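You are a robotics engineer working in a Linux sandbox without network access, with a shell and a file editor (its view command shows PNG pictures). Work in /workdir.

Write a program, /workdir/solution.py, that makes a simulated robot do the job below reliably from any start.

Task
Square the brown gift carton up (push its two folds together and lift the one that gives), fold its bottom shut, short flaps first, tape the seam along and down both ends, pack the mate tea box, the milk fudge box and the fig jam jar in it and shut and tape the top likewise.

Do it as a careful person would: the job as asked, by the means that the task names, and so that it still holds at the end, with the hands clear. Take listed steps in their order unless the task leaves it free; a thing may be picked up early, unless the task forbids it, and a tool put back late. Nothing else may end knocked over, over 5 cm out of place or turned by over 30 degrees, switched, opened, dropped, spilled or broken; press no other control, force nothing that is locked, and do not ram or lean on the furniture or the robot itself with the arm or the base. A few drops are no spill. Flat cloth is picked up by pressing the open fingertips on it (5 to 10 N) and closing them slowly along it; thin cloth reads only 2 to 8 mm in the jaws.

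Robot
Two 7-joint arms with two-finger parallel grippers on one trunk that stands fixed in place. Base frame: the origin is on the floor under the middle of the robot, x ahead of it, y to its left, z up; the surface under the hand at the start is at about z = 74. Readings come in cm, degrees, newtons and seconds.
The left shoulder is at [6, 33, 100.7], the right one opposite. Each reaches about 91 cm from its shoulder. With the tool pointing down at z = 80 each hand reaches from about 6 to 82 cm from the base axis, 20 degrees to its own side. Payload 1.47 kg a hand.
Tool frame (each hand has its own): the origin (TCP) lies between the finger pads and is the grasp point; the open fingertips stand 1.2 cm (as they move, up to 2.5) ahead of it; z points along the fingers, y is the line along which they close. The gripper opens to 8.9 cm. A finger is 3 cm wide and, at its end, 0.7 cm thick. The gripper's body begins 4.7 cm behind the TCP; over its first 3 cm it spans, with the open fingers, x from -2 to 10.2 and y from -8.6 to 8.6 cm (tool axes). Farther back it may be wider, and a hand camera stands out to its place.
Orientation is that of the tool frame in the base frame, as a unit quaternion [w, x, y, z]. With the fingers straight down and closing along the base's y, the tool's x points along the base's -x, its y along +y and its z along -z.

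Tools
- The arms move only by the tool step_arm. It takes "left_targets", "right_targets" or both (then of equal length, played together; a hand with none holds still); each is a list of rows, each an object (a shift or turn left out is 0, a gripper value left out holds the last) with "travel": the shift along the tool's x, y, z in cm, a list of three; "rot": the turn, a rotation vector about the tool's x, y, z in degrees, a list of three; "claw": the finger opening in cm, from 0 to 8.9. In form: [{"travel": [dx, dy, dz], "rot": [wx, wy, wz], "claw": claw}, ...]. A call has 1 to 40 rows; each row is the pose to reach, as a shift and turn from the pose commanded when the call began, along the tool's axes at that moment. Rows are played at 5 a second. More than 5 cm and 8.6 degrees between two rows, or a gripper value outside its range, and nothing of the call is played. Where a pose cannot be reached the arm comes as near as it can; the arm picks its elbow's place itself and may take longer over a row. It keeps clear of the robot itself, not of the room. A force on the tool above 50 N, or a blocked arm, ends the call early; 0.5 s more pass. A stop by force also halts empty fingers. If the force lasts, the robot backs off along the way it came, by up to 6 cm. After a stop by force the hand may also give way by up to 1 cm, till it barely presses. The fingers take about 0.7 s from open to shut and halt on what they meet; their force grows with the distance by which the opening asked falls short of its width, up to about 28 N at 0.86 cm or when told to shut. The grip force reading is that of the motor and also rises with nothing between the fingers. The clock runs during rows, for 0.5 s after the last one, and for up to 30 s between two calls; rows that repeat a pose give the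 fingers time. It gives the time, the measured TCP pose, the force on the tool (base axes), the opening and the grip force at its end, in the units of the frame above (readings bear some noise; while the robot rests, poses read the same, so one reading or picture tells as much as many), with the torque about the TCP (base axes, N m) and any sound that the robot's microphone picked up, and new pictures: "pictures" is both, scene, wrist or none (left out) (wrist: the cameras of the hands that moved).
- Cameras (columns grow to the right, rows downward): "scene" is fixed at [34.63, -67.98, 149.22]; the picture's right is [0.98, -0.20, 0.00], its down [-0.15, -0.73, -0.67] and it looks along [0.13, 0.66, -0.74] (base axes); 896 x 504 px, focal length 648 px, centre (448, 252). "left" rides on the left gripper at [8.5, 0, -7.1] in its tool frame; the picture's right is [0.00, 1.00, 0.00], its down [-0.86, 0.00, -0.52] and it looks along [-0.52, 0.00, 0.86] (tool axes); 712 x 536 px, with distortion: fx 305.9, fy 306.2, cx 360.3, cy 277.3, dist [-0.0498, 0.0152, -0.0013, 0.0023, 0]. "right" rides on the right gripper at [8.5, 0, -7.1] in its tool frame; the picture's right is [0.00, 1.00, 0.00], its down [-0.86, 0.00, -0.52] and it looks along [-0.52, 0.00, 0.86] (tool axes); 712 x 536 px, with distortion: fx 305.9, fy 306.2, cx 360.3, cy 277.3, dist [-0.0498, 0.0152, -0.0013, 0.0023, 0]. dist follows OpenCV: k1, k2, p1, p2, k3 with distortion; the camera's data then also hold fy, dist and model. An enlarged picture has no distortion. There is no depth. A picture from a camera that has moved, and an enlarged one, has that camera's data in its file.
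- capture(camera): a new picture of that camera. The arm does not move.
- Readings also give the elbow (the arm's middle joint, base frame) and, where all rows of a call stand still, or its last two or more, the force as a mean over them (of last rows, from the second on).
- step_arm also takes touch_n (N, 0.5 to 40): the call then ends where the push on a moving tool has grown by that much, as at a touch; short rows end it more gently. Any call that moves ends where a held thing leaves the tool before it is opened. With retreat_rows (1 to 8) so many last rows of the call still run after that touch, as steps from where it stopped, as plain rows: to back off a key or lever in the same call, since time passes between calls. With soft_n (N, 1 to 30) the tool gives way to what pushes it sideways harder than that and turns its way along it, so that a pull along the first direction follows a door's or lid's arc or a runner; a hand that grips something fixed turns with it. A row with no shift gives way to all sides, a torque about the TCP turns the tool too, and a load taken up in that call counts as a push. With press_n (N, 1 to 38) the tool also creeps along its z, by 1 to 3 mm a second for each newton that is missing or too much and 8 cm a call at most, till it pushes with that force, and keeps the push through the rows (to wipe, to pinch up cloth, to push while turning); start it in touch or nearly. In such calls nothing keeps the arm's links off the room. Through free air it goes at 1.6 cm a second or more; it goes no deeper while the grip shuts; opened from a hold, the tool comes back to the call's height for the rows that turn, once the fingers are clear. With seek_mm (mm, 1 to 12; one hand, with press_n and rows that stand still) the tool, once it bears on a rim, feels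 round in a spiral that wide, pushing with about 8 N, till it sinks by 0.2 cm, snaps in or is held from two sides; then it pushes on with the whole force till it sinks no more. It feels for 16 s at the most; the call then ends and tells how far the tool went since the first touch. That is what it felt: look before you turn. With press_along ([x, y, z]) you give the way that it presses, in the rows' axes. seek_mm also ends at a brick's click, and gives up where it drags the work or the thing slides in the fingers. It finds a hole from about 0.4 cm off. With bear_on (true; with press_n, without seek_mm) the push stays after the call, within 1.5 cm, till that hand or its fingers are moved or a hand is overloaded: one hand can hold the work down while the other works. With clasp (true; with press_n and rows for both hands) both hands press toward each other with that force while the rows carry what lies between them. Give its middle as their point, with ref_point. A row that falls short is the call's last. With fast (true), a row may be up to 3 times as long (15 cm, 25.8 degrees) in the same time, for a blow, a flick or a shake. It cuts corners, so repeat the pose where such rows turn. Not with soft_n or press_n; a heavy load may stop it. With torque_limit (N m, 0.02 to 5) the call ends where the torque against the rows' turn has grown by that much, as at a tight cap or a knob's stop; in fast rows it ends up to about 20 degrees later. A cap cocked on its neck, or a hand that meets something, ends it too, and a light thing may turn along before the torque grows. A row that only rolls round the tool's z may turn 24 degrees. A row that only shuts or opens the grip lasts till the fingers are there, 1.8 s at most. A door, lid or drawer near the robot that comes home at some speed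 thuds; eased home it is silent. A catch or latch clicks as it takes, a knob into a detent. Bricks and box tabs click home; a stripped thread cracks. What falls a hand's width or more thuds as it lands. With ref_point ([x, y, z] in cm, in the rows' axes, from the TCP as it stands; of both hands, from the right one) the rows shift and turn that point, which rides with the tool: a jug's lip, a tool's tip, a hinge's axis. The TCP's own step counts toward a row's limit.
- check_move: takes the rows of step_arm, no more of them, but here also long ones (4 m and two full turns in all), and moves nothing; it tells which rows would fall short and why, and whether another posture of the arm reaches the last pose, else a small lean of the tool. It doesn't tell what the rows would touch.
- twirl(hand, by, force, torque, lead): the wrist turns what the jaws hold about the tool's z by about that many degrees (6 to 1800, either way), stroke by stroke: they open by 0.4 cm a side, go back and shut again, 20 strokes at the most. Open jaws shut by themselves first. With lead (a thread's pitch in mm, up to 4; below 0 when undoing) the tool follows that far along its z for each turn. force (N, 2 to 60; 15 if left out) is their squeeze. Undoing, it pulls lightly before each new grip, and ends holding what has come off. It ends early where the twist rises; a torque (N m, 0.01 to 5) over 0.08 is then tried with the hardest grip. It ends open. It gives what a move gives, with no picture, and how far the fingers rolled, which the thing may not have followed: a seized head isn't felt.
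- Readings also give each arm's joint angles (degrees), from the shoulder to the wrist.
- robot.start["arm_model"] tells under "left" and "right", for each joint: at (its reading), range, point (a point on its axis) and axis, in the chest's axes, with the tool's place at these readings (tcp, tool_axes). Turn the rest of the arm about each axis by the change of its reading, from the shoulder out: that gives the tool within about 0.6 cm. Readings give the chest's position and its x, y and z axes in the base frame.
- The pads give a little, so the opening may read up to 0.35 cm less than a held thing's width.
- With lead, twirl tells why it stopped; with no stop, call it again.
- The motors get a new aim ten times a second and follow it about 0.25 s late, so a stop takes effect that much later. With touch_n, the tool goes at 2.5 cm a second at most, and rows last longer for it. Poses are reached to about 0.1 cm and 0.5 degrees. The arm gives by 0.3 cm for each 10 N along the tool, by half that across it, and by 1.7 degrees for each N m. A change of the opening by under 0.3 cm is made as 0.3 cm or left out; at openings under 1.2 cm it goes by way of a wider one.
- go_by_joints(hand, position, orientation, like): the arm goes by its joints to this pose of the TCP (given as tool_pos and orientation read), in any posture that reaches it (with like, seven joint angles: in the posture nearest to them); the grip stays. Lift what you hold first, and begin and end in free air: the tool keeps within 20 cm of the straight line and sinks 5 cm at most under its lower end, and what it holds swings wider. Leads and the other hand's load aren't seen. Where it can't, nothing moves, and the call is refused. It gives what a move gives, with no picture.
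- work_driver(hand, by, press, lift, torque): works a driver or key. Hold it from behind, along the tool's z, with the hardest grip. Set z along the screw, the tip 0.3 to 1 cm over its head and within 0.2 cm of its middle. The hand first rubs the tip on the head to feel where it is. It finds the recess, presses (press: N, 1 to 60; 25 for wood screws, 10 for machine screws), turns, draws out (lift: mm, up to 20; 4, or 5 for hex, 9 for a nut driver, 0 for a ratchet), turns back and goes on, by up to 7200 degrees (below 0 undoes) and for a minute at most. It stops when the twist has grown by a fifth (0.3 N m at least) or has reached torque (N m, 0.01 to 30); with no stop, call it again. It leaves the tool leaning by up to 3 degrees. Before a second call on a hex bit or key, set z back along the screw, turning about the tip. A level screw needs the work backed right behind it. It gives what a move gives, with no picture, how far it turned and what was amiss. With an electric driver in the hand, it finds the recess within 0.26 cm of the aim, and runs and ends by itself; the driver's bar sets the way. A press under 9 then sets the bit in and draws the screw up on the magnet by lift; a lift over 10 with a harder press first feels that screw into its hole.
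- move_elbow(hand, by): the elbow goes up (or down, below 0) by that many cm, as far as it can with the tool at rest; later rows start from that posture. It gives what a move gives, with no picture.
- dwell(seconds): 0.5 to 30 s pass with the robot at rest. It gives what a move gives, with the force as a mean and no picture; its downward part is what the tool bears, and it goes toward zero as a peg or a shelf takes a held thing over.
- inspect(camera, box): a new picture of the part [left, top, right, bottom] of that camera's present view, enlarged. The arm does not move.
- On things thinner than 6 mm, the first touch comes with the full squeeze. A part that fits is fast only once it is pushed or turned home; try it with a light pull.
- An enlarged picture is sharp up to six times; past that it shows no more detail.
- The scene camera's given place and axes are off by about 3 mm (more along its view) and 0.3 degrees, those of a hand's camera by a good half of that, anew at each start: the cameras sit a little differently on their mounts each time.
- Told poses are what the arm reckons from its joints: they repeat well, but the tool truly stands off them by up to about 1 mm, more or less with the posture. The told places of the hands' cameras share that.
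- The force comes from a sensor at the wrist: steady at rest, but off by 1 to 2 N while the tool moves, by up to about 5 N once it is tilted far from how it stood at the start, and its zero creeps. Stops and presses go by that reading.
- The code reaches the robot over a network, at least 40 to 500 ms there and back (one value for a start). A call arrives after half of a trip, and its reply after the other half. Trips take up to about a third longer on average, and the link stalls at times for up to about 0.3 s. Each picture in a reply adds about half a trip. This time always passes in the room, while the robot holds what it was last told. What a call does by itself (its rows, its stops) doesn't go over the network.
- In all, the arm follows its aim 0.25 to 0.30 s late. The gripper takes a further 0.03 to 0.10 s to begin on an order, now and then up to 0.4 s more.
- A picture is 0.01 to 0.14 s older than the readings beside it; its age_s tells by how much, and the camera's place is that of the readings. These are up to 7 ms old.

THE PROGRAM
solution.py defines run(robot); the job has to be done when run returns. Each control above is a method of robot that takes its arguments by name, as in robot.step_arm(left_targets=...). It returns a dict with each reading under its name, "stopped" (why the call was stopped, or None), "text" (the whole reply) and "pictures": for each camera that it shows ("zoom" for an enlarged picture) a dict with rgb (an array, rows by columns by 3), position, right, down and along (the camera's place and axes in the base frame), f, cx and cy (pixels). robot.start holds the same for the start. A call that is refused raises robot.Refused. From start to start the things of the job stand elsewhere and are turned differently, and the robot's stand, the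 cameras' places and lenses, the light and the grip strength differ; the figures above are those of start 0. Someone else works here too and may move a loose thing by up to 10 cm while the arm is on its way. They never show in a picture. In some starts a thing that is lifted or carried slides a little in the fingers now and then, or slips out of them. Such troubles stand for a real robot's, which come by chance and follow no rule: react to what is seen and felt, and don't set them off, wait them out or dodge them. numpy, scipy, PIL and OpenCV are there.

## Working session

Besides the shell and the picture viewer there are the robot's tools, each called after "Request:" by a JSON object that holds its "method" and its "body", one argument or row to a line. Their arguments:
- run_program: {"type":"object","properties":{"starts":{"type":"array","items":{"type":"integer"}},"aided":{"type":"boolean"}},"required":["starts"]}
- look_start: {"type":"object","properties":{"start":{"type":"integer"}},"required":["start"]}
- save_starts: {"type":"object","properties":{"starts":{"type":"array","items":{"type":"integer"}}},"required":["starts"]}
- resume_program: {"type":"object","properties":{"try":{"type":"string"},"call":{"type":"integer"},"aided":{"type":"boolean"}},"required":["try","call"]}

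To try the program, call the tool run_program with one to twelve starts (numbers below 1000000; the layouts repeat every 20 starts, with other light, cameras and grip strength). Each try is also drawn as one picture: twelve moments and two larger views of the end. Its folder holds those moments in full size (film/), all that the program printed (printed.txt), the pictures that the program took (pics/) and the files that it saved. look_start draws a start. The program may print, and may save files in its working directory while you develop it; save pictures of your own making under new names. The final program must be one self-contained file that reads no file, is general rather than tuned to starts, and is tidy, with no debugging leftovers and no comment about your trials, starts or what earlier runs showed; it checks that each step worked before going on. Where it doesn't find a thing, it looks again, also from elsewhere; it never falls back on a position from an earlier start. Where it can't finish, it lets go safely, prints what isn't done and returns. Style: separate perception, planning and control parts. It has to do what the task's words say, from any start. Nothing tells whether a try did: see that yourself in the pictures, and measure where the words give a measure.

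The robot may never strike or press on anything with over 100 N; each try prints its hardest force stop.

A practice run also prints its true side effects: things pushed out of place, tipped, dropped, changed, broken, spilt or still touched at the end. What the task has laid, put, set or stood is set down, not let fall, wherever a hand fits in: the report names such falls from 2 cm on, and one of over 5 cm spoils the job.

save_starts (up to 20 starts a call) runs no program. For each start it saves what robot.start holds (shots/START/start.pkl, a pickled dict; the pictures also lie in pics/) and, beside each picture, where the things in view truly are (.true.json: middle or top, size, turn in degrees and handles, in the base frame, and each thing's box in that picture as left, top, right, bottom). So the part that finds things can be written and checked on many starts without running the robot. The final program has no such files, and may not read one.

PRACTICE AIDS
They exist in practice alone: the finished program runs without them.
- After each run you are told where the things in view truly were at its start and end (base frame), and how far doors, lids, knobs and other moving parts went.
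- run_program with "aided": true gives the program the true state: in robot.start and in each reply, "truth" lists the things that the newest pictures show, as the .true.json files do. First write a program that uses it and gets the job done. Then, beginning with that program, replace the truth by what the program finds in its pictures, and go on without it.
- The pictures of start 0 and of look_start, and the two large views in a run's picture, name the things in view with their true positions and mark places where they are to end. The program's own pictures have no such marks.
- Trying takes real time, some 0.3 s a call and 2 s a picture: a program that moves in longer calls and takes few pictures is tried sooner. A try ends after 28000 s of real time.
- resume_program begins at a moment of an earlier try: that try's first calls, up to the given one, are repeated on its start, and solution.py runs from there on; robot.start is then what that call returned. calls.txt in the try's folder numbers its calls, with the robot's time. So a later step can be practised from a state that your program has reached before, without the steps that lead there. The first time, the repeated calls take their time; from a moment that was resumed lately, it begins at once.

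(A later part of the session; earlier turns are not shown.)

```bash
cd /workdir && cat src/0_head.py src/1_see.py
```

```text
"""Square up a flat carton, shut and tape its bottom, pack three goods, shut and tape its top.

Parts: geometry, perception (Eyes), planning (poses and postures), control (Rig), the job.
Lengths are in cm, angles in degrees, forces in N, all in the base frame.
"""
from collections import namedtuple

import cv2
import numpy as np
from scipy.optimize import minimize
from scipy.spatial.transform import Rotation

# ======================================================================================
# Geometry and the sizes of things
# ======================================================================================
X, Y, Z = np.eye(3)
HANDS = ("left", "right")
SIDE = {"left": 1, "right": -1}
TABLE = 74.0
OPEN = 8.9
CAMERA_AT = np.array([8.5, 0.0, -7.1])  # in the tool's axes, as are its right, down and forward
CAMERA_AXES = np.array([[0, 1, 0], [-0.856, 0, -0.517], [-0.517, 0, 0.856]])

LONG, SHORT, WALL, FLAP, BOARD = 24.3, 17.4, 10.1, 8.45, 0.35  # crease to crease
DEPTH = 27.4  # over the open flaps
LYING = (SHORT + BOARD) / 2  # height of the walls' middle: on a long wall,
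ON_FLAPS = WALL / 2 + 0.05 + FLAP  # on the open top flaps,
UPRIGHT = WALL / 2 + 0.25  # and on the shut bottom
CREASE = WALL / 2 + 0.05  # from the walls' middle to a long flap's crease
BOTTOM_UP, TOP_UP = ON_FLAPS + CREASE, UPRIGHT + CREASE  # heights of the end that is up

GOODS = {"tea box": (11.0, 5.0, 4.0), "fudge box": (9.5, 4.8, 3.0), "jam jar": (5.4, 5.4, 6.1)}

# The tape gun's axes: from the handle to the nose, toward the blade, and up as it lies.
GUN_HEIGHT, GUN_WIDTH = 2.9, 2.2  # of its handle
GUN_ROLLER = np.array([10.6, -6.0, 0.0])  # from the hub of the roll


class Trouble(Exception):
    """A step did not go as it should."""


def sin(angle):
    return np.sin(np.radians(angle))


def cos(angle):
    return np.cos(np.radians(angle))


def unit(v):
    return np.asarray(v, float) / np.linalg.norm(v)


def turn(axis, angle):
    return Rotation.from_rotvec(unit(axis) * np.radians(angle)).as_matrix()


def tool_axes(z, x):
    """The tool's orientation with the fingers along z and the camera on the side of x."""
    z = unit(z)
    x = unit(x - z * (x @ z))
    return np.column_stack([x, np.cross(z, x), z])


def sweep(start, end, step):
    """Even steps after start, up to and with end."""
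    return np.linspace(start, end, 2 + int(abs(end - start) / step))[1:]


class Pose(namedtuple("Pose", "p R claw", defaults=[None])):
    """Place and orientation of a TCP, and the opening of its fingers."""

    def moved(self, shift):
        return self._replace(p=self.p + shift)

    def opened(self, claw):
        return self._replace(claw=claw)

    def carrying(self, other):
        """A pose given in this pose's axes, in the base frame."""
        return Pose(self.p + self.R @ other.p, self.R @ other.R)

    def inverse(self):
        return Pose(-self.R.T @ self.p, self.R.T)


class Spot:
    """A place on the table and a heading: `along` is the thing's length, `across` its width."""

    def __init__(self, x, y, yaw):
        self.x, self.y, self.yaw = x, y, yaw
        self.along = np.array([cos(yaw), sin(yaw), 0])
        self.across = np.array([sin(yaw), -cos(yaw), 0])

    def at(self, along=0.0, across=0.0, up=0.0):
        return np.array([self.x, self.y, TABLE + up]) + along * self.along + across * self.across

    def place(self, parts):
        """Points given along, to the left and up, in the base frame."""
        return [self.at() + part @ np.array([self.along, -self.across, Z]) for part in parts]

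    def distance(self, other):
        return np.hypot(self.x - other.x, self.y - other.y)

    def __repr__(self):  #D
        return "(%.2f %.2f %.1f)" % (self.x, self.y, self.yaw)  #D


GUN_HOLD = Pose(np.array([-8.7, -2.7, 0.6]), tool_axes(X - Z, X))  # the TCP in the gun's axes
SITE = Spot(46, -18, 90)  # where both arms work on the carton best

# ======================================================================================
# Perception
# ======================================================================================
# Ranges of hue (degrees), saturation and brightness, with the table's grey as 0, 0 and 1.
COLOURS = {
    "card": [(26, 44, 0.24, 0.85, 0.15, 9)],
    "red": [(335, 360, 0.35, 1, 0.25, 9), (0, 12, 0.35, 1, 0.25, 9)],
    "green": [(75, 185, 0.13, 1, 0.12, 9)],
    "yellow": [(38, 70, 0.18, 1, 1.1, 9), (32.5, 70, 0.5, 1, 0.75, 9)],
    "any": [(0, 360, 0.24, 1, 0.3, 9)],
}
GOOD_MATCH = 0.55


class View:
    """A hand camera's picture without its distortion, colour cast and the robot's own parts."""

    def __init__(self, picture, fingers, other_arm):
        K = np.array([[picture["f"], 0, picture["cx"]], [0, picture["fy"], picture["cy"]], [0, 0, 1]])
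        self.focal = picture["f"]
        self.position = np.array(picture["position"], float)
        self.matrix = K @ np.array([picture["right"], picture["down"], picture["along"]])
        rgb = cv2.undistort(np.ascontiguousarray(picture["rgb"]), K, np.array(picture["dist"], float))
        rgb = cv2.GaussianBlur(rgb.astype(np.float32), (0, 0), 0.7)
        self.clear = self._unhidden(rgb.shape[:2], fingers, other_arm)
        self.rgb = rgb / self._table_grey(rgb)
        self.hsv = cv2.cvtColor(self.rgb, cv2.COLOR_RGB2HSV)
        self._fields = {}

    def _unhidden(self, size, fingers, other_arm):
        hidden = np.zeros(size, np.uint8)
        hidden[478:] = 1
        for piece in fingers:
            cv2.fillConvexPoly(hidden, cv2.convexHull(self.project(piece).astype(np.int32)), 1)
        for centre, radius in other_arm:
            depth = self.matrix[2] @ (centre - self.position)
            if depth > 2 * radius:
                u, v = self.project(centre).astype(int)
                stretch = np.linalg.norm(centre - self.position) / depth
                cv2.circle(hidden, (u, v), int(radius * stretch * self.focal / depth), 1, -1)
        return cv2.dilate(hidden, np.ones((9, 9), np.uint8)) == 0

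    def _table_grey(self, rgb):
        _, saturation, value = cv2.cvtColor(rgb, cv2.COLOR_RGB2HSV)[::4, ::4].transpose(2, 0, 1)
        plain = self.clear[::4, ::4] & (saturation < 0.22) & (value > 45) & (value < 215)
        return np.median(rgb[::4, ::4][plain], 0) if plain.sum() > 200 else np.float32(120)

    def project(self, points):
        seen = (points - self.position) @ self.matrix.T
        return seen[..., :2] / np.maximum(seen[..., 2:], 1.0)

    def ground(self, pixel, up):
        """Where a pixel's ray is at a height over the table."""
        ray = np.linalg.solve(self.matrix, [pixel[0], pixel[1], 1])
        return self.position + ray * (TABLE + up - self.position[2]) / min(ray[2], -0.05)

    def mask(self, colour):
        return self.clear & np.any([cv2.inRange(self.hsv, np.float32(r[::2]), np.float32(r[1::2]))
                                    for r in COLOURS[colour]], 0)

    def field(self, colour, blur):
        """Per pixel, blurred: how much has that colour, and how much can be seen."""
        if (colour, blur) not in self._fields:
            layers = np.dstack([self.mask(colour), self.clear]).astype(np.float32)
            self._fields[colour, blur] = cv2.GaussianBlur(layers, (0, 0), blur, borderType=cv2.BORDER_CONSTANT)
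        return self._fields[colour, blur]


def sample(image, pixels):
    """An image's values at pixels of any array shape; 0 outside."""
    flat = np.float32(pixels).reshape(1, -1, 2).clip(-9, 9999)
    values = cv2.remap(image, flat, None, cv2.INTER_LINEAR)
    return values.reshape(pixels.shape[:-1] + image.shape[2:])


def finger_pieces(pose, gap):
    """Convex pieces that cover a hand's fingers."""
    elbow = np.interp(gap, [0, 5.5, OPEN], [5.2, 7.6, 8.8])
    outline = [[(0, tip_length(gap)), (0.9, tip_length(gap)), (0, -3), (1.9, -3)],
               [(0, -1.5), (1.7, -1.5), (3.2, -3.6), (elbow - gap / 2, -6.7), (-1, -5)]]
    return [pose.p + np.array([[x, side * (gap / 2 + y), z] for y, z in piece for x in (-1.6, 1.6)]) @ pose.R.T
            for piece in outline for side in (-1, 1)]


def arm_balls(pose, joints):
    """Balls that cover an arm, from its joints' places and its hand's pose."""
    corners = np.vstack([joints[[1, 3, 4, 6]], pose.p - 14 * pose.R[:, 2]])
    balls = [(a + (b - a) * k, 8) for a, b in zip(corners, corners[1:]) for k in np.linspace(0, 1, 8)]
    hand = [(0, 0, 0, 3.5), (0, 3.5, -1, 3), (0, -3.5, -1, 3), (0, 4, -6, 5), (0, -4, -6, 5),
            (0, 0, -10, 7), (9, 0, -8, 4), (6, 0, -12, 4)]
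    return balls + [(pose.p + pose.R @ ball[:3], ball[3]) for ball in hand]


def block(along, left, up):
    return np.array([[a, b, c] for a in along for b in left for c in up], float)


def box(length, width, height):
    return block((-length / 2, length / 2), (-width / 2, width / 2), (0, height))


def disc(radius, *heights):
    return np.array([[radius * cos(a), radius * sin(a), z] for a in range(0, 360, 20) for z in heights])


# A thing as the cameras see it: its name, its colour, and its convex parts in its own axes.
Shape = namedtuple("Shape", "name colour parts")


def tube(angle):
    """The carton lying on a long wall, with its end walls risen to an angle."""
    low = block((-LONG / 2 - 0.1, LONG / 2 + 0.1), (-DEPTH / 2, DEPTH / 2), (0, BOARD))
    high = low + [-(SHORT - 0.7 * cos(angle)) * cos(angle), 0, SHORT * sin(angle)]
    return Shape("carton", "card", [np.vstack([low, high])])


def standing(top, flaps=None):
    """The carton on end: shut at that height, or with its long flaps folded in by two angles."""
    points = box(LONG + BOARD, SHORT + BOARD, top + BOARD / 2)
    for side, angle in zip((1, -1), flaps or ()):
        edge = side * (SHORT / 2 + 0.15 - FLAP * sin(angle))
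        points = np.vstack([points, block((-LONG / 2, LONG / 2), (edge,), (top + FLAP * cos(angle),))])
    return Shape("carton", "card", [points])


ON_ITS_SIDE = Shape("carton", "card", [
    block((-LONG / 2 - 0.2, LONG / 2 + 0.2), (-UPRIGHT, DEPTH / 2), (0, 2 * LYING))])
GUN = Shape("tape gun", "red", [
    disc(3.7, GUN_HEIGHT + 2.45), block((-18.8, -6.0), (-3.7, -1.5), (1.4, 4.4))])
LOOKS = {"tea box": Shape("tea box", "green", [box(*GOODS["tea box"])]),
         "fudge box": Shape("fudge box", "yellow", [box(*GOODS["fudge box"])]),
         "jam jar": Shape("jam jar", "yellow", [disc(2.6, 5.7, 6.1)])}


def outline_contrast(view, colour, points, reach):
    """How well a convex body's outline parts a colour from the rest, and how much of it shows."""
    corners = cv2.convexHull(np.float32(view.project(points)))[:, 0]
    edges = np.roll(corners, -1, 0) - corners
    lengths = np.hypot(*edges.T) + 1e-6
    run = np.r_[0, np.cumsum(lengths)]
    at = (np.arange(72) + 0.5) / 72 * run[-1]
    index = np.searchsorted(run, at) - 1
    forward = edges[index] / lengths[index, None]
    pixels = corners[index] + forward * (at - run[index])[:, None]
    outward = reach * forward[:, ::-1] * [1, -1]
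    inner, outer = sample(view.field(colour, 0.6 * reach), np.array([pixels - outward, pixels + outward]))
    return np.array([inner[:, 0] @ outer[:, 1] - outer[:, 0] @ inner[:, 1], inner[:, 1] @ outer[:, 1]]) / 72


def match(views, colour, parts, reach=2.5):
    """The contrast of the parts' outlines in all views, from 0 to 1 where they fit."""
    contrast, seen = np.mean([outline_contrast(view, colour, part, reach)
                              for view in views for part in parts], 0)
    return contrast / (0.9 * max(seen, 0.25) + 0.1)


def fit(views, colour, parts_at, guess, steps, reaches):
    """Vary the numbers that place some parts till their outlines fit: the numbers, the match."""
    for reach in reaches:
        simplex = guess + np.vstack([0 * steps, np.diag(steps * reach / 4)])
        result = minimize(lambda x: -match(views, colour, parts_at(x), reach), guess, method="Nelder-Mead",
                          options={"initial_simplex": simplex, "xatol": 0.01 * reach, "fatol": 1, "maxfev": 250})
        guess = result.x
    return guess, -result.fun


def refine(views, shape, spot, reaches=(6, 2.5)):
    """The place near a spot where a shape fits best, and how well."""
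    best, score = fit(views, shape.colour, lambda x: Spot(*x).place(shape.parts),
                      np.array([spot.x, spot.y, spot.yaw]), np.array([1.0, 1.0, 5.0]), reaches)
    return Spot(*best), score


def search(views, shape, yaws, allowed):
    """Try a shape all over the patches of its colour: the best place that is allowed, its match."""
    middle = shape.parts[0].mean(0)
    size = np.sqrt(np.ptp(shape.parts[0][:, :2], axis=0).prod())
    reach = float(np.clip(0.7 * size, 5, 14))
    trials = []
    for view in views:
        patches = (view.field(shape.colour, 2.0)[..., 0] > 0.5).astype(np.uint8)
        count, labels, stats, centres = cv2.connectedComponentsWithStats(patches)
        for label in range(1, count):
            pixel = np.linalg.norm(view.ground(centres[label], middle[2]) - view.position) / view.focal
            if not 0.3 < stats[label, cv2.CC_STAT_AREA] * (pixel / size) ** 2 < 8:
                continue
            stride = max(2, int(0.3 * size / pixel))
            inside = np.argwhere(labels[::stride, ::stride] == label)[:, ::-1] * stride
            for seed in [centres[label], *inside]:
                x, y, _ = view.ground(seed, middle[2])
                trials += [Spot(*Spot(x, y, yaw).at(-middle[0], middle[1])[:2], yaw) for yaw in yaws]
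    trials = sorted(filter(allowed, trials),
                    key=lambda spot: -match(views, shape.colour, spot.place(shape.parts), reach))
    found = [refine(views, shape, spot, (reach, 0.5 * reach, 2.5)) for spot in trials[:6]]
    return max((one for one in found if allowed(one[0])), key=lambda one: one[1], default=(None, 0))


def share(views, colour, points):
    """The share of some points that has a colour, of those that can be seen."""
    coloured, seen = np.sum([sample(view.field(colour, 0.7), view.project(points)).sum(0) for view in views], 0)
    return coloured / max(seen, 0.25 * len(points))


def free_room(views, flat):
    """Bounds of the bare table round the flat carton: near and far x, right and left y."""
    x, y = np.meshgrid(np.arange(18, 85, 0.5), np.arange(-65, 25, 0.5), indexing="ij")
    points = np.dstack([x, y, np.full(x.shape, TABLE)])
    layers = np.array([sample(view.field("any", 1.5), view.project(points)) for view in views])
    seen = layers[..., 1] > 0.9
    offset = points - flat.at(-8.4)
    carton = (np.abs(offset @ flat.along) < 22.5) & (np.abs(offset @ flat.across) < DEPTH / 2 + 2)
    known = seen.any(0) & ~carton
    taken = known & ((layers[..., 0] > 0.5) | ~seen).all(0)
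    floor = taken.sum(1) > 0.5 * np.maximum(known.sum(1), 20)
    near = x[floor & (x[:, 0] < flat.x), 0].max(initial=18)
    taken &= x > near + 2
    far = x[taken & (x > flat.x) & (np.abs(y - SITE.y) < 14)].min(initial=85) - 3
    beside = taken & (np.abs(x - np.clip(SITE.x, near + 10, far - 17)) < 14)
    return near, far, y[beside & (y < flat.y)].max(initial=-65), y[beside & (y > flat.y)].min(initial=25)


def on_table(right, left):
    return lambda spot: 15 < spot.x < 85 and right < spot.y < left


def seam_left(spot):
    """The same place of a two-ended thing, with its length pointing to the left."""
    return Spot(spot.x, spot.y, spot.yaw % 180)


def locate_carton(views, shape, expected):
    """Near where it is expected, else anywhere."""
    spot, score = refine(views, shape, expected, (12, 6, 2.5))
    if score < GOOD_MATCH:
        spot, score = max((spot, score), search(views, shape, range(0, 180, 15), on_table(-50, 15)),
                          key=lambda one: one[1])
    return spot, score


def locate_tube(views, expected, angle):
    """The middle of the lying carton's lower wall, the angle of its end walls, and the match."""
    spot, _ = locate_carton(views, tube(angle), expected)
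    if not 0 < spot.yaw % 360 < 180:
        spot = Spot(*spot.at(-SHORT * cos(angle))[:2], spot.yaw % 180)
    best, score = fit(views, "card", lambda x: Spot(*x[:3]).place(tube(np.clip(x[3], 1, 140)).parts),
                      np.array([spot.x, spot.y, spot.yaw % 360, angle + 1]), np.array([1, 1, 3, 5.0]),
                      (12, 6, 2.5, 2.5))
    return (Spot(*best[:3]), np.clip(best[3], 2, 140)), score


def locate_open(views, expected, top):
    """The carton on end, the angles of its near and far flap, and the match."""
    spot, _ = locate_carton(views, standing(top, (0, 0)), expected)
    best, score = fit(views, "card", lambda x: Spot(*x[:3]).place(standing(top, tuple(x[3:])).parts),
                      np.array([spot.x, spot.y, spot.yaw % 180, 0, 0]), np.array([1, 1, 3, 10, 10.0]),
                      (12, 6, 2.5, 2.5))
    return (Spot(*best[:3]), best[3:]), score


def slid(hold, slide):
    """The hold on the gun after a slide along and across its handle and a turn between the pads."""
    return Pose(hold.p - [slide[0], 0, slide[1]], turn(Y, -slide[2]) @ hold.R)


def gun_seat(views, pose):
    """The gun's slide in the fingers as its hub shows it."""
    def hub(slide):
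        gun = pose.carrying(slid(GUN_HOLD, slide).inverse())
        return [gun.p + (disc(3.7, 2.45) + slide[3] * Y) @ gun.R.T]

    return fit(views, "red", hub, np.zeros(4), np.array([0.3, 0.3, 2, 0.1]), (30, 14, 6, 3, 3))


def tape_cover(views, spot, top):
    """For each 2 cm of the right end wall and the seam: how much redder than the card beside it."""
    def redness(cell, across):
        points = np.array([centre + a * spot.across for centre in cell for a in across])
        rgb = np.vstack([sample(view.rgb, view.project(points))[
            sample(view.field("card", 0.7), view.project(points))[:, 1] > 0.9] for view in views]) + 1e-3
        return np.median(np.log(rgb[:, 0] / rgb[:, 1])) if len(rgb) >= len(across) else np.nan

    wall = [[spot.at(-LONG / 2 - 0.2, 0, top - down + d) for d in (-0.4, 0, 0.4)] for down in (4.6, 3, 1.2)]
    seam = [[spot.at(along + d, 0, top + 0.2) for d in (-0.5, 0, 0.5)] for along in range(-11, 12, 2)]
    strip, beside = (-1.6, -1.2, -0.8, 0.8, 1.2, 1.6), (-5, -4.5, -4, 4, 4.5, 5)
    return np.nan_to_num([redness(cell, strip) - redness(cell, beside) for cell in wall + seam]) / 0.12
```

```bash
cd /workdir && cat src/2_plan.py
```

```text
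# ======================================================================================
# Planning: postures of the arms
# ======================================================================================
HAND_OUTLINE = np.array([[0, 0, 2.5], [0, 8.6, -6.7], [0, -8.6, -6.7], [11, 0, -8], [0, 0, -28]])


class Chain:
    """Kinematics of one arm, for many postures at once."""

    def __init__(self, start, hand):
        model = start["arm_model"][hand]
        chest = np.array(start["chest position"])
        self.zero = np.radians(model["at"])
        self.limits = np.radians(model["range"]).T
        self.points = np.array(model["point"]) + chest
        self.axes = np.array([unit(axis) for axis in model["axis"]])
        self.tcp = np.array(model["tcp"]) + chest
        self.tool = Rotation.from_matrix(np.array(model["tool_axes"]).T).as_matrix()
        low, high = [-60, -70, -170, 20, -170, -80, -170], [170, 100, 170, 170, 170, 170, 170]
        self.seeds = np.radians(np.random.default_rng(1).uniform(low, high, (200, 7)))

    def forward(self, q):
        """TCP place and orientation, and a point on each joint's axis with that axis."""
        R, t = np.tile(np.eye(3), (len(q), 1, 1)), np.zeros((len(q), 3))
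        points, axes = [], []
        for point, axis, angle in zip(self.points, self.axes, (q - self.zero).T):
            points.append(R @ point + t)
            axes.append(R @ axis)
            K, angle = np.cross(np.eye(3), axis), angle[:, None, None]
            R = R @ (np.eye(3) + np.sin(angle) * K + (1 - np.cos(angle)) * (K @ K))
            t = points[-1] - R @ point
        return R @ self.tcp + t, R @ self.tool, np.stack(points, 1), np.stack(axes, 1)

    def solve(self, pose, q, rounds):
        """Damped least squares from each q: postures, their misses, joints and Jacobians."""
        for left_over in range(rounds, -1, -1):
            p, R, points, axes = self.forward(q)
            twist = Rotation.from_matrix(pose.R @ R.transpose(0, 2, 1)).as_rotvec()
            error = np.hstack([(pose.p - p) / 30, twist])
            miss = 30 * np.linalg.norm(error, axis=1)
            J = np.concatenate([np.cross(axes, p[:, None] - points) / 30, axes], 2)
            if not left_over or miss.max() < 0.02:
                return q, miss, points, J
            damped = J.transpose(0, 2, 1) @ J + 5e-4 * np.eye(6)
            step = (J @ np.linalg.solve(damped, error[..., None]))[..., 0]
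            step *= 0.4 / np.maximum(0.4, np.abs(step).max(1))[:, None]
            q = np.clip(q + step, *self.limits)

    def aloft(self, pose, height):
        """The pose raised to a height, with the wrist at an easy distance from the shoulder."""
        pose = pose.moved(Z * max(0, TABLE + height - pose.p[2]))
        out = (pose.p - 24.7 * pose.R[:, 2] - self.points[1]) * [1, 1, 0]
        reach = np.linalg.norm(out)
        return pose.moved(out * (np.clip(reach, 27, 45) / reach - 1))

    def dip(self, now, goals):
        """How far the hand sinks toward the things on each joint move."""
        lows = []
        for k in np.linspace(0, 1, 9):
            p, R, _, _ = self.forward(now + k * (goals - now))
            cloud = p[:, None] + HAND_OUTLINE @ R.transpose(0, 2, 1)
            off_table = (cloud[..., 0] > 70) | (np.abs(cloud[..., 1]) > 55)
            lows.append((cloud[..., 2] - 6 * off_table).min(1))
        return np.maximum(np.min([lows[0], lows[-1]], 0).clip(None, TABLE + 31) - np.min(lows, 0), 0)

    def postures(self, path, now, seeds=200):
        """Unlike postures to begin a path in, each with its score, the best first."""
        q, miss, _, _ = self.solve(path[0], np.vstack([now, self.seeds[:seeds]]), 50)
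        first = q = q[miss < 0.1]
        if not len(q):
            return []
        worst = np.inf
        for pose in densified(path, 8, 15):
            q, miss, points, J = self.solve(pose, q, 6)
            arm = points[:, 2:6]
            to_limit = np.degrees(np.minimum(q - self.limits[0], self.limits[1] - q).min(1))
            sticks_out = np.minimum(arm[..., 1] - 46, 122 - arm[..., 2]).max(1)
            worst = np.minimum(worst, [
                1.5 * np.minimum(to_limit - 30, 0),
                2 * np.minimum(arm[..., 2].min(1) - TABLE - 20, 0),
                0.4 * (points[:, 3, 2] - 130),
                100 * np.minimum(np.linalg.svd(J, compute_uv=False)[:, -1] - 0.25, 0),
                np.minimum(np.degrees(q[:, 5]) + 15, 0),
                -4 * np.maximum(sticks_out, 0),
                -0.06 * np.degrees(np.abs(q[:, [0, 2, 4]] - [1, 0, 0]).sum(1)),
                -300 * (miss > 0.2)])
        way = np.degrees(np.abs(first - now)) @ [1, 1, 1, 1, 0.5, 0.5, 0.2]
        dip = self.dip(now, first)
        scores = worst.sum(0) - 0.02 * way - 6 * dip
        chosen = []
        for index in np.argsort(-scores):
            if scores[index] > -250 and all(np.abs(first[index] - other).max() > 0.5 for _, other in chosen):
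                chosen.append((scores[index], first[index]))
                if len(chosen) == 1: self.note = "%s dip%.0f %s %s" % (worst[:, index].round(), dip[index], np.degrees(first[index]).round(), np.degrees(q[index]).round())  #D
        return chosen


def between(a, b, count):
    """Even steps from pose a to pose b."""
    twist = Rotation.from_matrix(a.R.T @ b.R).as_rotvec()
    return [Pose(a.p + (b.p - a.p) * k, a.R @ Rotation.from_rotvec(twist * k).as_matrix(), b.claw)
            for k in np.arange(1, count + 1) / count]


def steps_needed(a, b, step, twist):
    angle = np.degrees(Rotation.from_matrix(a.R.T @ b.R).magnitude())
    return max(1, int(np.ceil(np.linalg.norm(b.p - a.p) / step)), int(np.ceil(angle / twist)))


def densified(path, step, twist):
    poses = [path[0]]
    for a, b in zip(path, path[1:]):
        poses += between(a, b, steps_needed(a, b, step, twist))
    return poses


def per_hand(moments):
    """From a list of {hand: pose} to {hand: list of poses}."""
    return {hand: [moment[hand] for moment in moments] for hand in moments[0]}


# ======================================================================================
# Planning: poses of the hands
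# ======================================================================================
def tip_length(gap):
    """How far the fingertips stand ahead of the TCP."""
    return 1.2 + 1.3 * np.sqrt(max(0.0, 1 - (gap / OPEN) ** 2))


def tip_at(point, R):
    """The pose that puts the lowest edge of the shut fingertips on a point."""
    return Pose(point - tip_length(0) * R[:, 2] + 0.7 * np.sign(R[2, 1]) * R[:, 1], R, 0)


def camera_pose(position, target, side=Y):
    """The pose that puts a hand's camera at a place, facing a point, its right toward a side."""
    forward = unit(target - position)
    right = unit(side - forward * (forward @ side))
    R = Rotation.from_matrix(np.column_stack([right, np.cross(forward, right), forward]) @ CAMERA_AXES)
    return Pose(position - R.apply(CAMERA_AT), R.as_matrix(), OPEN)


def watch_pose(site, hand, nearer=0):
    """Out of the other arm's way, with the carton and this hand's end of it in view."""
    side = SIDE[hand]
    return camera_pose(site.at(side * (30 - nearer), -12, 50), site.at(side * (8 - nearer), 14))


def peek_pose(x, y):
    """Straight down on a place, with the hand on the robot's side of its camera."""
    return camera_pose(np.array([x, y, TABLE + 40]), np.array([x - 3, y - 3, TABLE]), -Y)


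def overhead_pose(x, y):
    return camera_pose(np.array([x - 14, y, TABLE + 46]), np.array([x + 4, y, TABLE]))


def choose_site(near, far, right, left):
    """As near the best site as the table's edge and the things around allow."""
    x = max(min(SITE.x, far - 17.5), near + 10.5)
    return Spot(np.clip(x, 37, 50), np.clip((right + left) / 2 + 2, -21, -15), SITE.yaw)


class Opening:
    """Fingertip poses that shear the flat carton open while its lower long wall stays down."""

    def __init__(self, spot, angle, spare=0.0):
        self.along, self.R = spot.along, tool_axes(-Z, -spot.across)
        self.left, self.right = (spot.at(along, 0, tip_length(0) + 0.1) - self.drift(angle)
                                 for along in (12.9 + spare, -29.7 - spare))

    def poses(self, angle, squeeze, furthest=0):
        furthest = max(angle, furthest)
        return {"left": self.prop(furthest, squeeze), "right": self.lift(angle, squeeze, furthest)}

    def drift(self, angle):
        """The carton slides to the right as it opens, which makes room for the left hand."""
        return -0.7 * SHORT * (1 - cos(min(angle, 90))) * self.along

    def prop(self, angle, squeeze):
        """The left finger stays at the left fold, leans clear of the wall, and leaves past 90."""
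        held = min(angle, 90)
        lean = np.clip(0.9 * (held - 40), 0, None)
        R = turn(np.cross(self.along, Z), -lean) @ self.R
        climb = np.interp(held, [45, 85], [0, 2])
        tip = self.left - tip_length(0) * Z + self.drift(angle)
        tip = tip + (0.7 * sin(lean) + climb) * Z
        tip = tip - (squeeze + 0.7 * (1 - cos(lean)) + climb * cos(held) / sin(held)) * self.along
        tip = tip + np.clip(angle - 90, 0, 40) * (0.4 * self.along + 0.45 * Z)
        return Pose(tip - tip_length(0) * R[:, 2], R, 0)

    def lift(self, angle, squeeze, furthest):
        """The right finger carries the right fold along its arc."""
        sink = np.interp(angle, [2, 10, 80, 110], [0.6, 0.68, 0.7, 0.8]) if angle >= furthest else 0.5
        arc = (17 * (1 - cos(angle)) + squeeze) * self.along + (17 * sin(angle) - sink) * Z
        return Pose(self.right + self.drift(furthest) + arc, self.R, 0)


class Clasp(namedtuple("Clasp", "middle axis up half tilt gap")):
    """The fingertips of both hands on two opposite walls; the axis points to the left hand."""

    def poses(self, out):
        poses = {}
        for hand, side in SIDE.items():
            R = tool_axes(-side * self.axis * cos(self.tilt) - self.up * sin(self.tilt), self.up)
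            touch = self.middle + side * (self.half + out) * self.axis
            poses[hand] = Pose(touch - R @ [1.5, 0, tip_length(self.gap)], R, self.gap)
        return poses

    def raised(self, height):
        return self._replace(middle=self.middle + height * Z)


# A quarter roll away from the robot: the heights of the walls' middle before and after it,
# the clasped point (over that middle before and after it), the opening, the hands' first lean.
Roll = namedtuple("Roll", "before after over_before over_after gap lead")
STAND_UP = Roll(LYING, ON_FLAPS, 2.5, 0.0, OPEN, 45)
LAY_DOWN = Roll(ON_FLAPS, LYING, 1.0, 2.5, 4.0, 45)
SET_UPRIGHT = Roll(LYING, UPRIGHT, 3.5, 2.0, 4.0, 58)


def roll_clasp(roll, spot, angle):
    """The clasp on the end walls with the carton rolled by an angle, just on the table."""
    R = turn(spot.along, angle)
    height = roll.before * cos(angle) + roll.after * sin(angle)
    middle = spot.at(up=height) + R @ (roll.over_before * Z - roll.over_after * spot.across)
    up = turn(spot.along, angle - roll.lead) @ Z
    return Clasp(middle, spot.along, up, LONG / 2, 33, roll.gap)


def top_clasp(spot, top, heading, width):
    """The clasp from above that carries the carton or turns it on the table."""
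    return Clasp(spot.at(up=top - 2.5), turn(Z, heading) @ X, Z, width / 2, 58, 7.0)


def side_clasp(spot, top):
    """The clasp that carries the carton while its flaps stand up."""
    return Clasp(spot.at(up=top - 2.8), spot.along, Z, LONG / 2, 33, 7.0)


def swivel_strokes(spot, site, top, by):
    """Strokes of clasps that turn the shut carton by an angle, on either pair of walls."""
    strokes, yaw = [], spot.yaw
    while abs(by) > 1:
        quarters = np.floor((yaw - (53 if by > 0 else 58)) / 90)
        heading, width = yaw - 90 * quarters, SHORT if quarters % 2 else LONG
        end = np.clip(heading + by, 55, 145)
        strokes.append([top_clasp(site if strokes else spot, top, heading, width)]
                       + [top_clasp(site, top, h, width) for h in sweep(heading, end, 7)])
        yaw, by = yaw + end - heading, by - end + heading
    return strokes


def short_flap_pose(spot, top, hand, angle):
    """A fingertip on the outer face of that hand's short flap, folded in by an angle."""
    inward = -SIDE[hand] * spot.along
    lean = np.interp(angle, [0, 90], [55, 35])
    R = tool_axes(inward * sin(lean) - Z * cos(lean), inward)
    normal = Z * sin(angle) - inward * cos(angle)
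    tip = [[x, y, z] for x in (-1.5, 1.5) for y, z in ((0, 2.5), (0, 1.5))] @ R.T
    clear = 0.2 - ((tip - 2.5 * R[:, 2]) @ normal).min()
    crease = spot.at(up=top - 0.4) - LONG / 2 * inward
    point = crease + 6.3 * (inward * sin(angle) + Z * cos(angle)) + clear * normal
    return Pose(point - 2.5 * R[:, 2], R, 0)


def both_short_flaps_pose(spot, top):
    """The open right hand with a fingertip on each short flap, leaning off the near flap."""
    R = tool_axes(-Z * cos(25) - spot.across * sin(25), -spot.across)
    return Pose(spot.at(0, -1.5, top + 0.06) - tip_length(OPEN) * R[:, 2], R, OPEN)


def long_flap_pose(spot, top, hand, angle, press=0.45, radius=FLAP, back=0.0):
    """A fingertip on a long flap: the left hand's on the near one, the right's on the far one."""
    side = SIDE[hand]
    along, lean = (9.5, 35) if hand == "left" else (-5.0, 30)
    R = tool_axes(-Z * cos(lean) - side * spot.along * sin(lean), -spot.across)
    across = -side * (SHORT / 2 - radius * sin(angle) + back)
    return tip_at(spot.at(along, across, top + radius * cos(angle) + 0.18 * sin(angle) - press), R)


def seam_pose(spot, top, press):
    """The left fingertip on the seam's left end, where it holds both flaps and the carton."""
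    return long_flap_pose(spot, top, "left", 90, press, back=-0.25)


GUN_HULL = np.vstack([disc(5.3, -2.9, 2.9), disc(1.3, -2.9, 2.9) + GUN_ROLLER,
                      block((-18.8,), (-3.8, -1.6), (-1.6, 1.6))])


def gun_lying(spot):
    return Pose(spot.at(up=GUN_HEIGHT), turn(Z, spot.yaw))


def gun_on_seam(spot, along, up, lean):
    """The gun with its roller on the seam's line and its handle leaning left."""
    nose = -Z * cos(lean) - spot.along * sin(lean)
    blade = Z * sin(lean) - spot.along * cos(lean)
    G = np.column_stack([nose, blade, np.cross(nose, blade)])
    return Pose(spot.at(along, 0, up) - G @ GUN_ROLLER, G)


def gun_ferry(home, spot, top):
    """The gun's way to the carton. It stays just over the table till it hangs nose down."""
    start, way = gun_lying(home).carrying(GUN_HOLD).p, []
    end = np.array([np.clip(start[0] - 6, 36, 48), spot.y - 37, 0])
    for angle in range(0, 181, 12):
        G = turn(Z, home.yaw * (1 - angle / 180)) @ turn(X - Z, -angle)
        hub = start + (end - start) * min(1, angle / 72) - G @ GUN_HOLD.p
        hub[2] = TABLE + 0.7 - (GUN_HULL @ G[2]).min()
        way.append(Pose(hub, G))
    return way, [way[-1].moved((top - 2) * Z), gun_on_seam(spot, -18, top + 8, -25)]


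def holding(hold, poses):
    """The TCP's poses for those of a thing that it holds."""
    return [pose.carrying(hold) for pose in poses]


def grasp_axes(heading, lean):
    """Fingers down, with the camera toward a heading and the wrist leaning that way."""
    toward = turn(Z, heading) @ X
    return tool_axes(-Z * cos(lean) - toward * sin(lean), toward)


# How each good is gripped (TCP height, lean), and its way in the carton: along, across,
# height of its foot, and the camera's heading from the seam's.
Stow = namedtuple("Stow", "grip lean way")
STOWS = {
    "tea box": Stow(3.1, 13, [(-2.6, 0.0, 13, 0), (-2.6, 0.0, 2.6, 0), (-5.7, 0.0, 2.6, 0)]),
    "fudge box": Stow(3.0, 8, [(4.2, -0.6, 13, 213), (4.2, -0.6, 6.4, 213), (5.9, -0.1, 6.4, 213),
                               (5.9, -0.1, 2.6, 213)]),
    "jam jar": Stow(4.6, 15, [(-1.2, -1.3, 13, 325), (-1.2, -1.3, 6.4, 325), (0.5, -3.3, 6.4, 308),
                              (1.5, -4.9, 6.4, 288), (2.2, -5.1, 6.4, 270), (2.2, -5.1, 2.6, 270)]),
}


def stow_path(name, spot):
    """Over the flaps the hand leans toward its shoulder, which lengthens its reach."""
    stow = STOWS[name]
    path = [Pose(spot.at(along, across, up + stow.grip), grasp_axes(spot.yaw + heading, stow.lean))
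            for along, across, up, heading in stow.way]
    return [Pose(path[0].p + 8.5 * Z, turn(-X - Y, 9) @ path[0].R)] + path


def clearance(pose, gap, obstacles):
    """How far the hand stays from blocks given as spot, length, width and height."""
    hand = np.vstack(finger_pieces(pose, gap) + [pose.p + HAND_OUTLINE[3:4] @ pose.R.T,
                                                 pose.p - 5.4 * pose.R[:, 0] - 8 * pose.R[:, 2]])
    gaps = [3.0]
    for spot, length, width, height in obstacles:
        offset = hand - spot.at()
        gaps.append(np.max([np.abs(offset @ spot.along) - length / 2,
                            np.abs(offset @ spot.across) - width / 2, offset[:, 2] - height], 0).min())
    return min(gaps)


def good_grasp(name, good, heading):
    stow = STOWS[name]
    return Pose(good.at(up=stow.grip), grasp_axes(heading, stow.lean))


def good_ferry(chain, name, good, heading, spot, turning):
    """From a good's place up, and round in one sense or the other, to over the carton."""
    stow, entry = STOWS[name], stow_path(name, spot)[0]
    grasp = good_grasp(name, good, heading)
    high = chain.aloft(grasp, entry.p[2] - TABLE + 1)
    by = turning * ((turning * (spot.yaw + stow.way[0][3] - heading)) % 360)
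    middle = chain.aloft(Pose((high.p + entry.p) / 2, turn(Z, by) @ grasp.R), 0).p
    round_about = [Pose(high.p + (middle - high.p) * k, turn(Z, by * k) @ grasp.R) for k in (1 / 3, 2 / 3, 1)]
    return [grasp.moved(8 * Z), high] + round_about + [entry]


def plan_pick(chain, now, name, good, spot, obstacles):
    """Headings of the camera and senses of turning for a good's way, the best first."""
    headings = range(0, 360, 30) if name == "jam jar" else (good.yaw, good.yaw + 180)
    plans = []
    for heading in headings:
        grasp = good_grasp(name, good, heading)
        room = clearance(grasp, GOODS[name][1] + 2.6, obstacles)
        for turning in (1, -1):
            path = [chain.aloft(grasp, 39), grasp] + good_ferry(chain, name, good, heading, spot, turning)
            postures = chain.postures(path + stow_path(name, spot)[1:3], now, seeds=25)
            if postures:
                plans.append((postures[0][0] + 25 * min(room, 1.5), heading - good.yaw, turning))
    if VERBOSE: trace("   picks", np.round(sorted(plans, reverse=True)[:3]).tolist())  #D
    return [plan[1:] for plan in sorted(plans, reverse=True)]
```

```bash
cd /workdir && cat src/3_control.py dev/shim.py dev/off.py dev/pics.py
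```

```text
# ======================================================================================
# Control
# ======================================================================================
class Rig:
    """Both arms: keeps the commanded poses and plays poses as rows."""

    def __init__(self, robot):
        self.robot, self.reply = robot, robot.start
        self.chains = {hand: Chain(robot.start, hand) for hand in HANDS}
        self.aim = {hand: self.pose(hand) for hand in HANDS}

    def pose(self, hand):
        w, x, y, z = self.reply[hand + "_orientation"]
        return Pose(np.array(self.reply[hand + "_tool_pos"], float),
                    Rotation.from_quat([x, y, z, w]).as_matrix())

    def force(self, hand):
        return np.array(self.reply[hand + "_contact_force"], float)

    def gap(self, hand):
        return self.reply[hand + "_finger_gap"]

    def joints(self, hand):
        return np.radians(self.reply[hand + "_joint angles"])

    def settle(self, *hands):
        """In free air the commanded pose is the measured one."""
        for hand in hands:
            self.aim[hand] = self.pose(hand)

    def move(self, step=4.0, twist=8.0, hold=0, touch=None, **paths):
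        """Play a pose or a list of poses for each hand. Tells whether a touch ended it."""
        paths = {hand: path if isinstance(path, list) else [path] for hand, path in paths.items()}
        rows = {hand: [self.aim[hand]] for hand in paths}
        for index in range(max(map(len, paths.values()))):
            goals = {hand: path[min(index, len(path) - 1)] for hand, path in paths.items()}
            count = max(steps_needed(rows[hand][-1], goals[hand], step, twist) for hand in paths)
            for hand in paths:
                rows[hand] += between(rows[hand][-1], goals[hand], count)
        rows = {hand: poses[1:] + poses[-1:] * hold for hand, poses in rows.items()}
        for first in range(0, max(map(len, rows.values())), 40):
            if self._play({hand: poses[first:first + 40] for hand, poses in rows.items()}, touch):
                return True
        return False

    def _play(self, rows, touch):
        order = {hand + "_targets": self._rows(hand, poses) for hand, poses in rows.items()}
        if touch:
            order["touch_n"] = touch
        self.reply = self.robot.step_arm(**order)
        stopped = self.reply["stopped"]
        if stopped:
            self.settle(*HANDS)
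            if touch and "as much as was asked" in stopped:
                return True
            raise Trouble("a move was stopped: " + stopped)
        self.aim.update({hand: poses[-1] for hand, poses in rows.items()})
        for hand in rows:
            give = np.linalg.norm(self.force(hand))
            if steps_needed(self.aim[hand], self.pose(hand), 1.5 + 0.12 * give, 5 + 0.4 * give) > 1:
                trace("   short", hand, self.aim[hand].p, self.pose(hand).p, [self.reply[h + "_joint angles"] for h in rows], [l for l in self.reply["text"].split("\n") if l.split(":")[0] not in self.reply])  #D
                self.settle(*rows)
                raise Trouble("a hand fell short of its pose")
        return False

    def _rows(self, hand, poses):
        """Poses as rows from the commanded one, with turns that run on past half a turn."""
        aim, rows, last = self.aim[hand], [], np.zeros(3)
        for pose in poses:
            rot = Rotation.from_matrix(aim.R.T @ pose.R).as_rotvec(degrees=True)
            if np.linalg.norm(rot - last) > 180 and np.linalg.norm(rot) > 20:
                rot = rot - 360 * unit(rot)
            rows.append({"travel": (aim.R.T @ (pose.p - aim.p)).tolist(), "rot": rot.tolist()})
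            if pose.claw is not None:
                rows[-1]["claw"] = float(pose.claw)
            last = rot
        return rows

    def shift(self, by, *hands, **options):
        return self.move(**{hand: self.aim[hand].moved(by) for hand in hands}, **options)

    def grip(self, hand, claw):
        self.move(hold=3, **{hand: self.aim[hand].opened(claw)})

    def bear_down(self, hand, force):
        """Press straight down, and keep pressing while the other hand works."""
        self.reply = self.robot.step_arm(**{hand + "_targets": [{"travel": [0, 0, 0]}] * 10},
                                         press_n=force, press_along=(-self.aim[hand].R[2]).tolist(),
                                         bear_on=True)
        self.settle(hand)

    def wait(self, seconds):
        self.reply = self.robot.dwell(seconds=seconds)

    def swing(self, hand, path):
        """Go to a path's first pose in a posture that can follow the path, high over the table."""
        chain = self.chains[hand]
        self.move(**{hand: chain.aloft(self.aim[hand], 39)})
        entry = chain.aloft(path[0], 39)
        x, y, z, w = Rotation.from_matrix(entry.R).as_quat()
        tried = []
        for _ in range(4):
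            options = [q for _, q in chain.postures([entry] + path, self.joints(hand))
                       if all(np.abs(q - other).max() > 0.4 for other in tried)]
            if not options:
                break
            tried.append(options[0])
            if VERBOSE: trace("   plan", hand[0], chain.note)  #D
            try:
                self.reply = self.robot.go_by_joints(
                    hand=hand, position=entry.p.tolist(), orientation=[w, x, y, z],
                    like=np.degrees(options[0]).tolist())
            except self.robot.Refused as e:  #D
                trace("   refused", e)  #D
                continue  #D
            except self.robot.Refused:
                continue
            self.settle(hand)
            if VERBOSE and np.abs(np.degrees(self.joints(hand) - options[0])).max() > 15: trace("   swung", hand, np.degrees(self.joints(hand)).round(), np.degrees(options[0]).round())  #D
            if self.reply["stopped"]:
                raise Trouble("a swing was stopped: " + self.reply["stopped"])
            if self.can_follow(hand, path):
                self.move(**{hand: path[0]})
                return
        if not self.can_follow(hand, [entry] + path):
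            raise Trouble(f"the {hand} arm cannot reach what it has to")
        self.move(**{hand: [entry, path[0]]})

    def can_follow(self, hand, path):
        rows = self._rows(hand, [pose.opened(None) for pose in path])
        reply = self.robot.check_move(**{hand + "_targets": rows})
        if "every row is in reach" not in reply["text"]: trace("   check", hand, reply["text"][:300])  #D
        return "every row is in reach" in reply["text"]

    def rise(self, height, *hands):
        """Straight up to a height over the table."""
        lifts = {hand: self.aim[hand].moved(Z * max(0, TABLE + height - self.aim[hand].p[2]))
                 for hand in hands}
        self.move(**lifts)
        self.settle(*hands)

    def post(self, **poses):
        """Send hands to poses high over the table, unless they are there."""
        for hand, pose in poses.items():
            if steps_needed(self.aim[hand], pose, 0.5, 2) > 1 or self.gap(hand) < OPEN - 0.5:
                self.swing(hand, [pose])
                self.move(hold=2, **{hand: pose})

    def views(self, *hands):
        """New pictures from those hands' cameras."""
        views = []
        for hand in hands:
            other = HANDS[hand == "left"]
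            picture = self.robot.capture(camera=hand)["pictures"][hand]
            joints = self.chains[other].forward(self.joints(other)[None])[2][0]
            views.append(View(picture, finger_pieces(self.pose(hand), self.gap(hand)),
                              arm_balls(self.pose(other), joints)))
            keep(self, hand)  #D
        return views

    def squeeze(self, poses, axis, out, least, force):
        """Bring both hands in from poses(out) till they press with a force: out and force."""
        zero = self.force("left") - self.force("right")
        pressed = 0.0
        while pressed < force:
            out -= np.clip(0.035 * (force + 3 - pressed), 0.12, 0.45)
            if out < least:
                raise Trouble("nothing is between the hands")
            self.move(step=0.25, hold=1, **poses(out))
            pressed = (self.force("left") - self.force("right") - zero) @ axis / 2
        trace("   squeezed %.2f %.1f" % (out, pressed))  #D
        return out, pressed

np.set_printoptions(precision=2, suppress=True, linewidth=170, legacy='1.25')
_log=open('log.txt','w')
def trace(*a):
    _log.write(' '.join(str(x) for x in a)+'\n'); _log.flush()
def truth(rep):
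    t=rep.get('truth') or []
    if isinstance(t,dict): t=t['things']
    return {x['name'].replace('brown gift carton','c').strip():x for x in t}
def angles(T):
    o=[]
    for n,k in (('right wall','RW'),('back wall','BW'),('left wall','LW'),('left bottom flap','lb'),('right bottom flap','rb'),('front bottom flap','fb'),('back bottom flap','bb'),('left top flap','lt'),('right top flap','rt'),('front top flap','ft'),('back top flap','bt')):
        if 'c '+n in T: o.append('%s%.0f'%(k,T['c '+n]['now']))
    c=T.get('c')
    return ' '.join(o)+(' | %s y%s t%s'%(c['centre'],c['yaw'],c['tilt']) if c else '')
TAPING=1;PICS=0;VERBOSE=0;FIRST=0;LAST=99;CALLS=[0];PUSH=[];TR={};LASTCAP=[None];NK=[0];SITE0=None
import pickle,os,time
def state(rig,tag):
    T={}
    if not(VERBOSE or 'TROUBLE' in tag): return
    for cam in('scene','right','left')[:3 if 'TROUBLE' in tag else PICS]: T.update(truth(rig.robot.capture(camera=cam)))
    trace(tag,'t%.0f call %d'%(rig.reply['time'],CALLS[0]),*['%s F%s g%.2f'%(h[0].upper(),rig.force(h).round(1),rig.gap(h)) for h in HANDS],angles(T))
class Rigged:
    def __init__(s,r): s.moved=1; s.r=r; s.start=r.start; s.Refused=r.Refused
    def __getattr__(s,n):
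        def f(**k):
            CALLS[0]+=1; rep=getattr(s.r,n)(**k)
            if n=='capture':
                if s.moved: TR.clear()
                LASTCAP[0]=rep; TR.update(truth(rep))
            s.moved=n!='capture'
            return rep
        return f
def rigged(robot):
    if 'arm_model' not in robot.start: robot.start.update(MODEL)
    return Rigged(robot)
def keep(rig,hand):
    rep=dict(LASTCAP[0]); p=dict(rep['pictures'][hand]); p['rgb']=cv2.imencode('.png',np.ascontiguousarray(p['rgb']))[1]
    rep.update(rig.reply); rep['truth']=LASTCAP[0].get('truth'); rep['pictures']={hand:p}; rep['hand']=hand; NK[0]+=1
    with open('looks%02d.pkl'%(NK[0]//30),'ab') as f: pickle.dump(rep,f)
def report(name,found,scores):
    sp,extra=found if isinstance(found,tuple) else (found,'')
    e=''; T=TR
    if sp is not None:
        if 'carton' in name and 'c' in T:
            c=T['c']; t=Spot(*c['centre'][:2],c['yaw'])
            if c['tilt']>45: t=min((Spot(*t.at(0,k*8.7)[:2],t.yaw) for k in(1,-1)),key=sp.distance)
            elif c['centre'][2]>80 and 'c back wall' in T: t=Spot(*T['c back wall']['centre'][:2],t.yaw)
            e='%.2f %.2f %.1f '%(sp.x-t.x,sp.y-t.y,(sp.yaw-t.yaw+90)%180-90)+' '.join(a for a in angles(T).split('|')[0].split() if int(a[2:]) not in(-1,0,1,89,90,91))
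        for k,t in T.items():
            if name.replace('close ','') in k and 'carton' not in name:
                t=Spot(*t['centre'][:2],t['yaw'])
                if 'gun' in k: t=Spot(*t.at(3.5,-1)[:2],t.yaw)
                e='%.2f %.2f %.1f'%(sp.x-t.x,sp.y-t.y,(sp.yaw-t.yaw+90)%180-90)
    trace('   #%d'%NK[0],name,sp,np.round(extra) if len(np.ravel(extra)) and not isinstance(extra,str) else '',np.round(scores,2),'err',e)
MODEL={'arm_model': {'left': {'at': [34.63, -28.21, -15.73, 122.04, -7.38, 85.31, -158.67], 'range': [[-175.0, 175.0], [-116.0, 118.0], [-175.0, 175.0], [-3.0, 181.0], [-175.0, 175.0], [-95.0, 178.0], [-175.0, 175.0]], 'point': [[6.0, 33.0, 0.0], [6.0, 33.0, 0.0], [-5.39, 40.87, 25.82], [-0.92, 39.51, 28.21], [31.83, 27.81, 33.07], [31.83, 27.81, 33.07], [38.91, 25.05, 23.37]], 'axis': [[0.0, 0.0, -1.0], [0.5683, 0.8228, 0.0], [0.3889, -0.2686, -0.8812], [0.3504, 0.9278, -0.1282], [-0.9286, 0.362, 0.0818], [0.3632, 0.9317, -0.0002], [0.0001, 0.0001, 1.0]], 'slides': [False, False, False, False, False, False, False], 'tcp': [38.91, 25.05, 8.39], 'tool_axes': [[-1.0, -0.0006, 0.0001], [-0.0006, 1.0, -0.0002], [-0.0001, -0.0001, -1.0]]}, 'right': {'at': [59.58, -24.57, -21.45, 119.23, -8.81, 83.87, -139.25], 'range': [[-175.0, 175.0], [-116.0, 118.0], [-175.0, 175.0], [-3.0, 181.0], [-175.0, 175.0], [-95.0, 178.0], [-175.0, 175.0]], 'point': [[6.0, -33.0, 0.0], [6.0, -33.0, 0.0], [-0.17, -43.51, 26.65], [3.74, -40.65, 28.68], [30.89, -18.73, 32.65], [30.89, -18.73, 32.65], [36.64, -13.76, 22.96]], 'axis': [[0.0, 0.0, 1.0], [-0.8624, 0.5063, 0.0], [-0.2105, -0.3586, 0.9094], [-0.6342, 0.7581, 0.1521], [0.752, 0.6505, -0.1063], [-0.6542, 0.7563, -0.0002], [0.0005, 0.0001, -1.0]], 'slides': [False, False, False, False, False, False, False], 'tcp': [36.65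, -13.76, 7.98], 'tool_axes': [[-1.0, -0.0018, -0.0005], [-0.0018, 1.0, 0.0001], [0.0005, 0.0001, -1.0]]}}, 'chest position': [0.01, 0.01, 100.7]}
import sys,os,glob
os.chdir('/workdir/v')
src=''.join(open(f).read() for f in sorted(glob.glob('/workdir/src/*.py')))+open('/workdir/dev/shim.py').read()
exec(compile(src,'src','exec'))
CH={h:Chain(MODEL,h) for h in HANDS}
Q0={h:np.radians(MODEL['arm_model'][h]['at']) for h in HANDS}
def best(h,path,now=None):
    c=CH[h]; r=c.postures([c.aloft(path[0],39)]+path,Q0[h] if now is None else now)
    return (round(r[0][0]),c.note) if r else None
exec(open('/workdir/dev/off.py').read())
import json,pickle
from PIL import Image
def rep_pose(rep,h):
    w,x,y,z=rep[h+'_orientation']; return Pose(np.array(rep[h+'_tool_pos'],float),Rotation.from_quat([x,y,z,w]).as_matrix())
def mkview(rep,h,pic=None):
    o='left' if h=='right' else 'right'
    J=CH[o].forward(np.radians([rep[o+'_joint angles']]))[2][0]
    return View(pic or rep['pictures'][h],finger_pieces(rep_pose(rep,h),rep[h+'_finger_gap']),arm_balls(rep_pose(rep,o),J))
def shot(s):
    d=pickle.load(open('/workdir/shots/%d/start.pkl'%s,'rb')); T={}
    for f in glob.glob('/workdir/shots/%d/**/*.true.json'%s,recursive=True):
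        t=json.load(open(f)); T.update(truth({'truth':t}))
    return d,T
def fileview(path,gap=8.9):
    c=json.load(open(path+'.json')); c['rgb']=np.array(Image.open(path+'.png').convert('RGB'))
    C=np.column_stack([[0,1,0],unit([-.856,0,-.517]),unit([-.517,0,.856])]); R=np.column_stack([c['right'],c['down'],c['along']])@C.T
    return View(c,finger_pieces(Pose(c['position']-R@[8.5,0,-7.1],R),gap),[])
def tile(ims,cols,sc,out='/workdir/v/a.png'):
    ims=[cv2.resize(i,None,fx=sc,fy=sc,interpolation=cv2.INTER_AREA) for i in ims]; h=max(i.shape[0] for i in ims);w=max(i.shape[1] for i in ims)
    W=np.zeros((h*((len(ims)+cols-1)//cols),w*min(cols,len(ims)),3),np.uint8)
    for k,i in enumerate(ims): W[k//cols*h:k//cols*h+i.shape[0],k%cols*w:k%cols*w+i.shape[1]]=i
    Image.fromarray(W).save(out)
def plain(v): return (v.rgb*115*np.where(v.clear,1,.45)[...,None]+np.where(v.clear,0,1)[...,None]*np.array([0,0,70])).clip(0,255).astype(np.uint8)
def draw(im,v,parts,col=(255,0,255)):
    for p in parts: cv2.polylines(im,[(cv2.convexHull(np.float32(v.project(p)))*16).astype(np.int32)],True,col,1,cv2.LINE_AA,4)
    return im
def err(sp,t,mod=180):
    if sp is None: return 'NONE'
    return '%5.2f %5.2f %5.1f'%(sp.x-t.x,sp.y-t.y,(sp.yaw-t.yaw+mod/2)%mod-mod/2)
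NAMES={'tea box':'mate tea box','fudge box':'milk fudge box','jam jar':'fig jam jar'}
def looks(run,st='*'):
    d=sorted(glob.glob('/workdir/runs/%03d_start%s'%(run,st)))[0]; L=[None]
    for n in sorted(glob.glob(d+'/looks*.pkl')):
        with open(n,'rb') as f:
            while True:
                try: L.append(pickle.load(f))
                except EOFError: break
    return L
def lv(rep):
    h=rep['hand']; p=dict(rep['pictures'][h]); p['rgb']=cv2.imdecode(p['rgb'],1); return mkview(rep,h,p)
def over(v,col,parts=None):
    im=plain(v); m=v.mask(col); im[m]=(im[m]*.5+np.array([0,120,0])).astype(np.uint8)
    return draw(im,v,parts or [])
```

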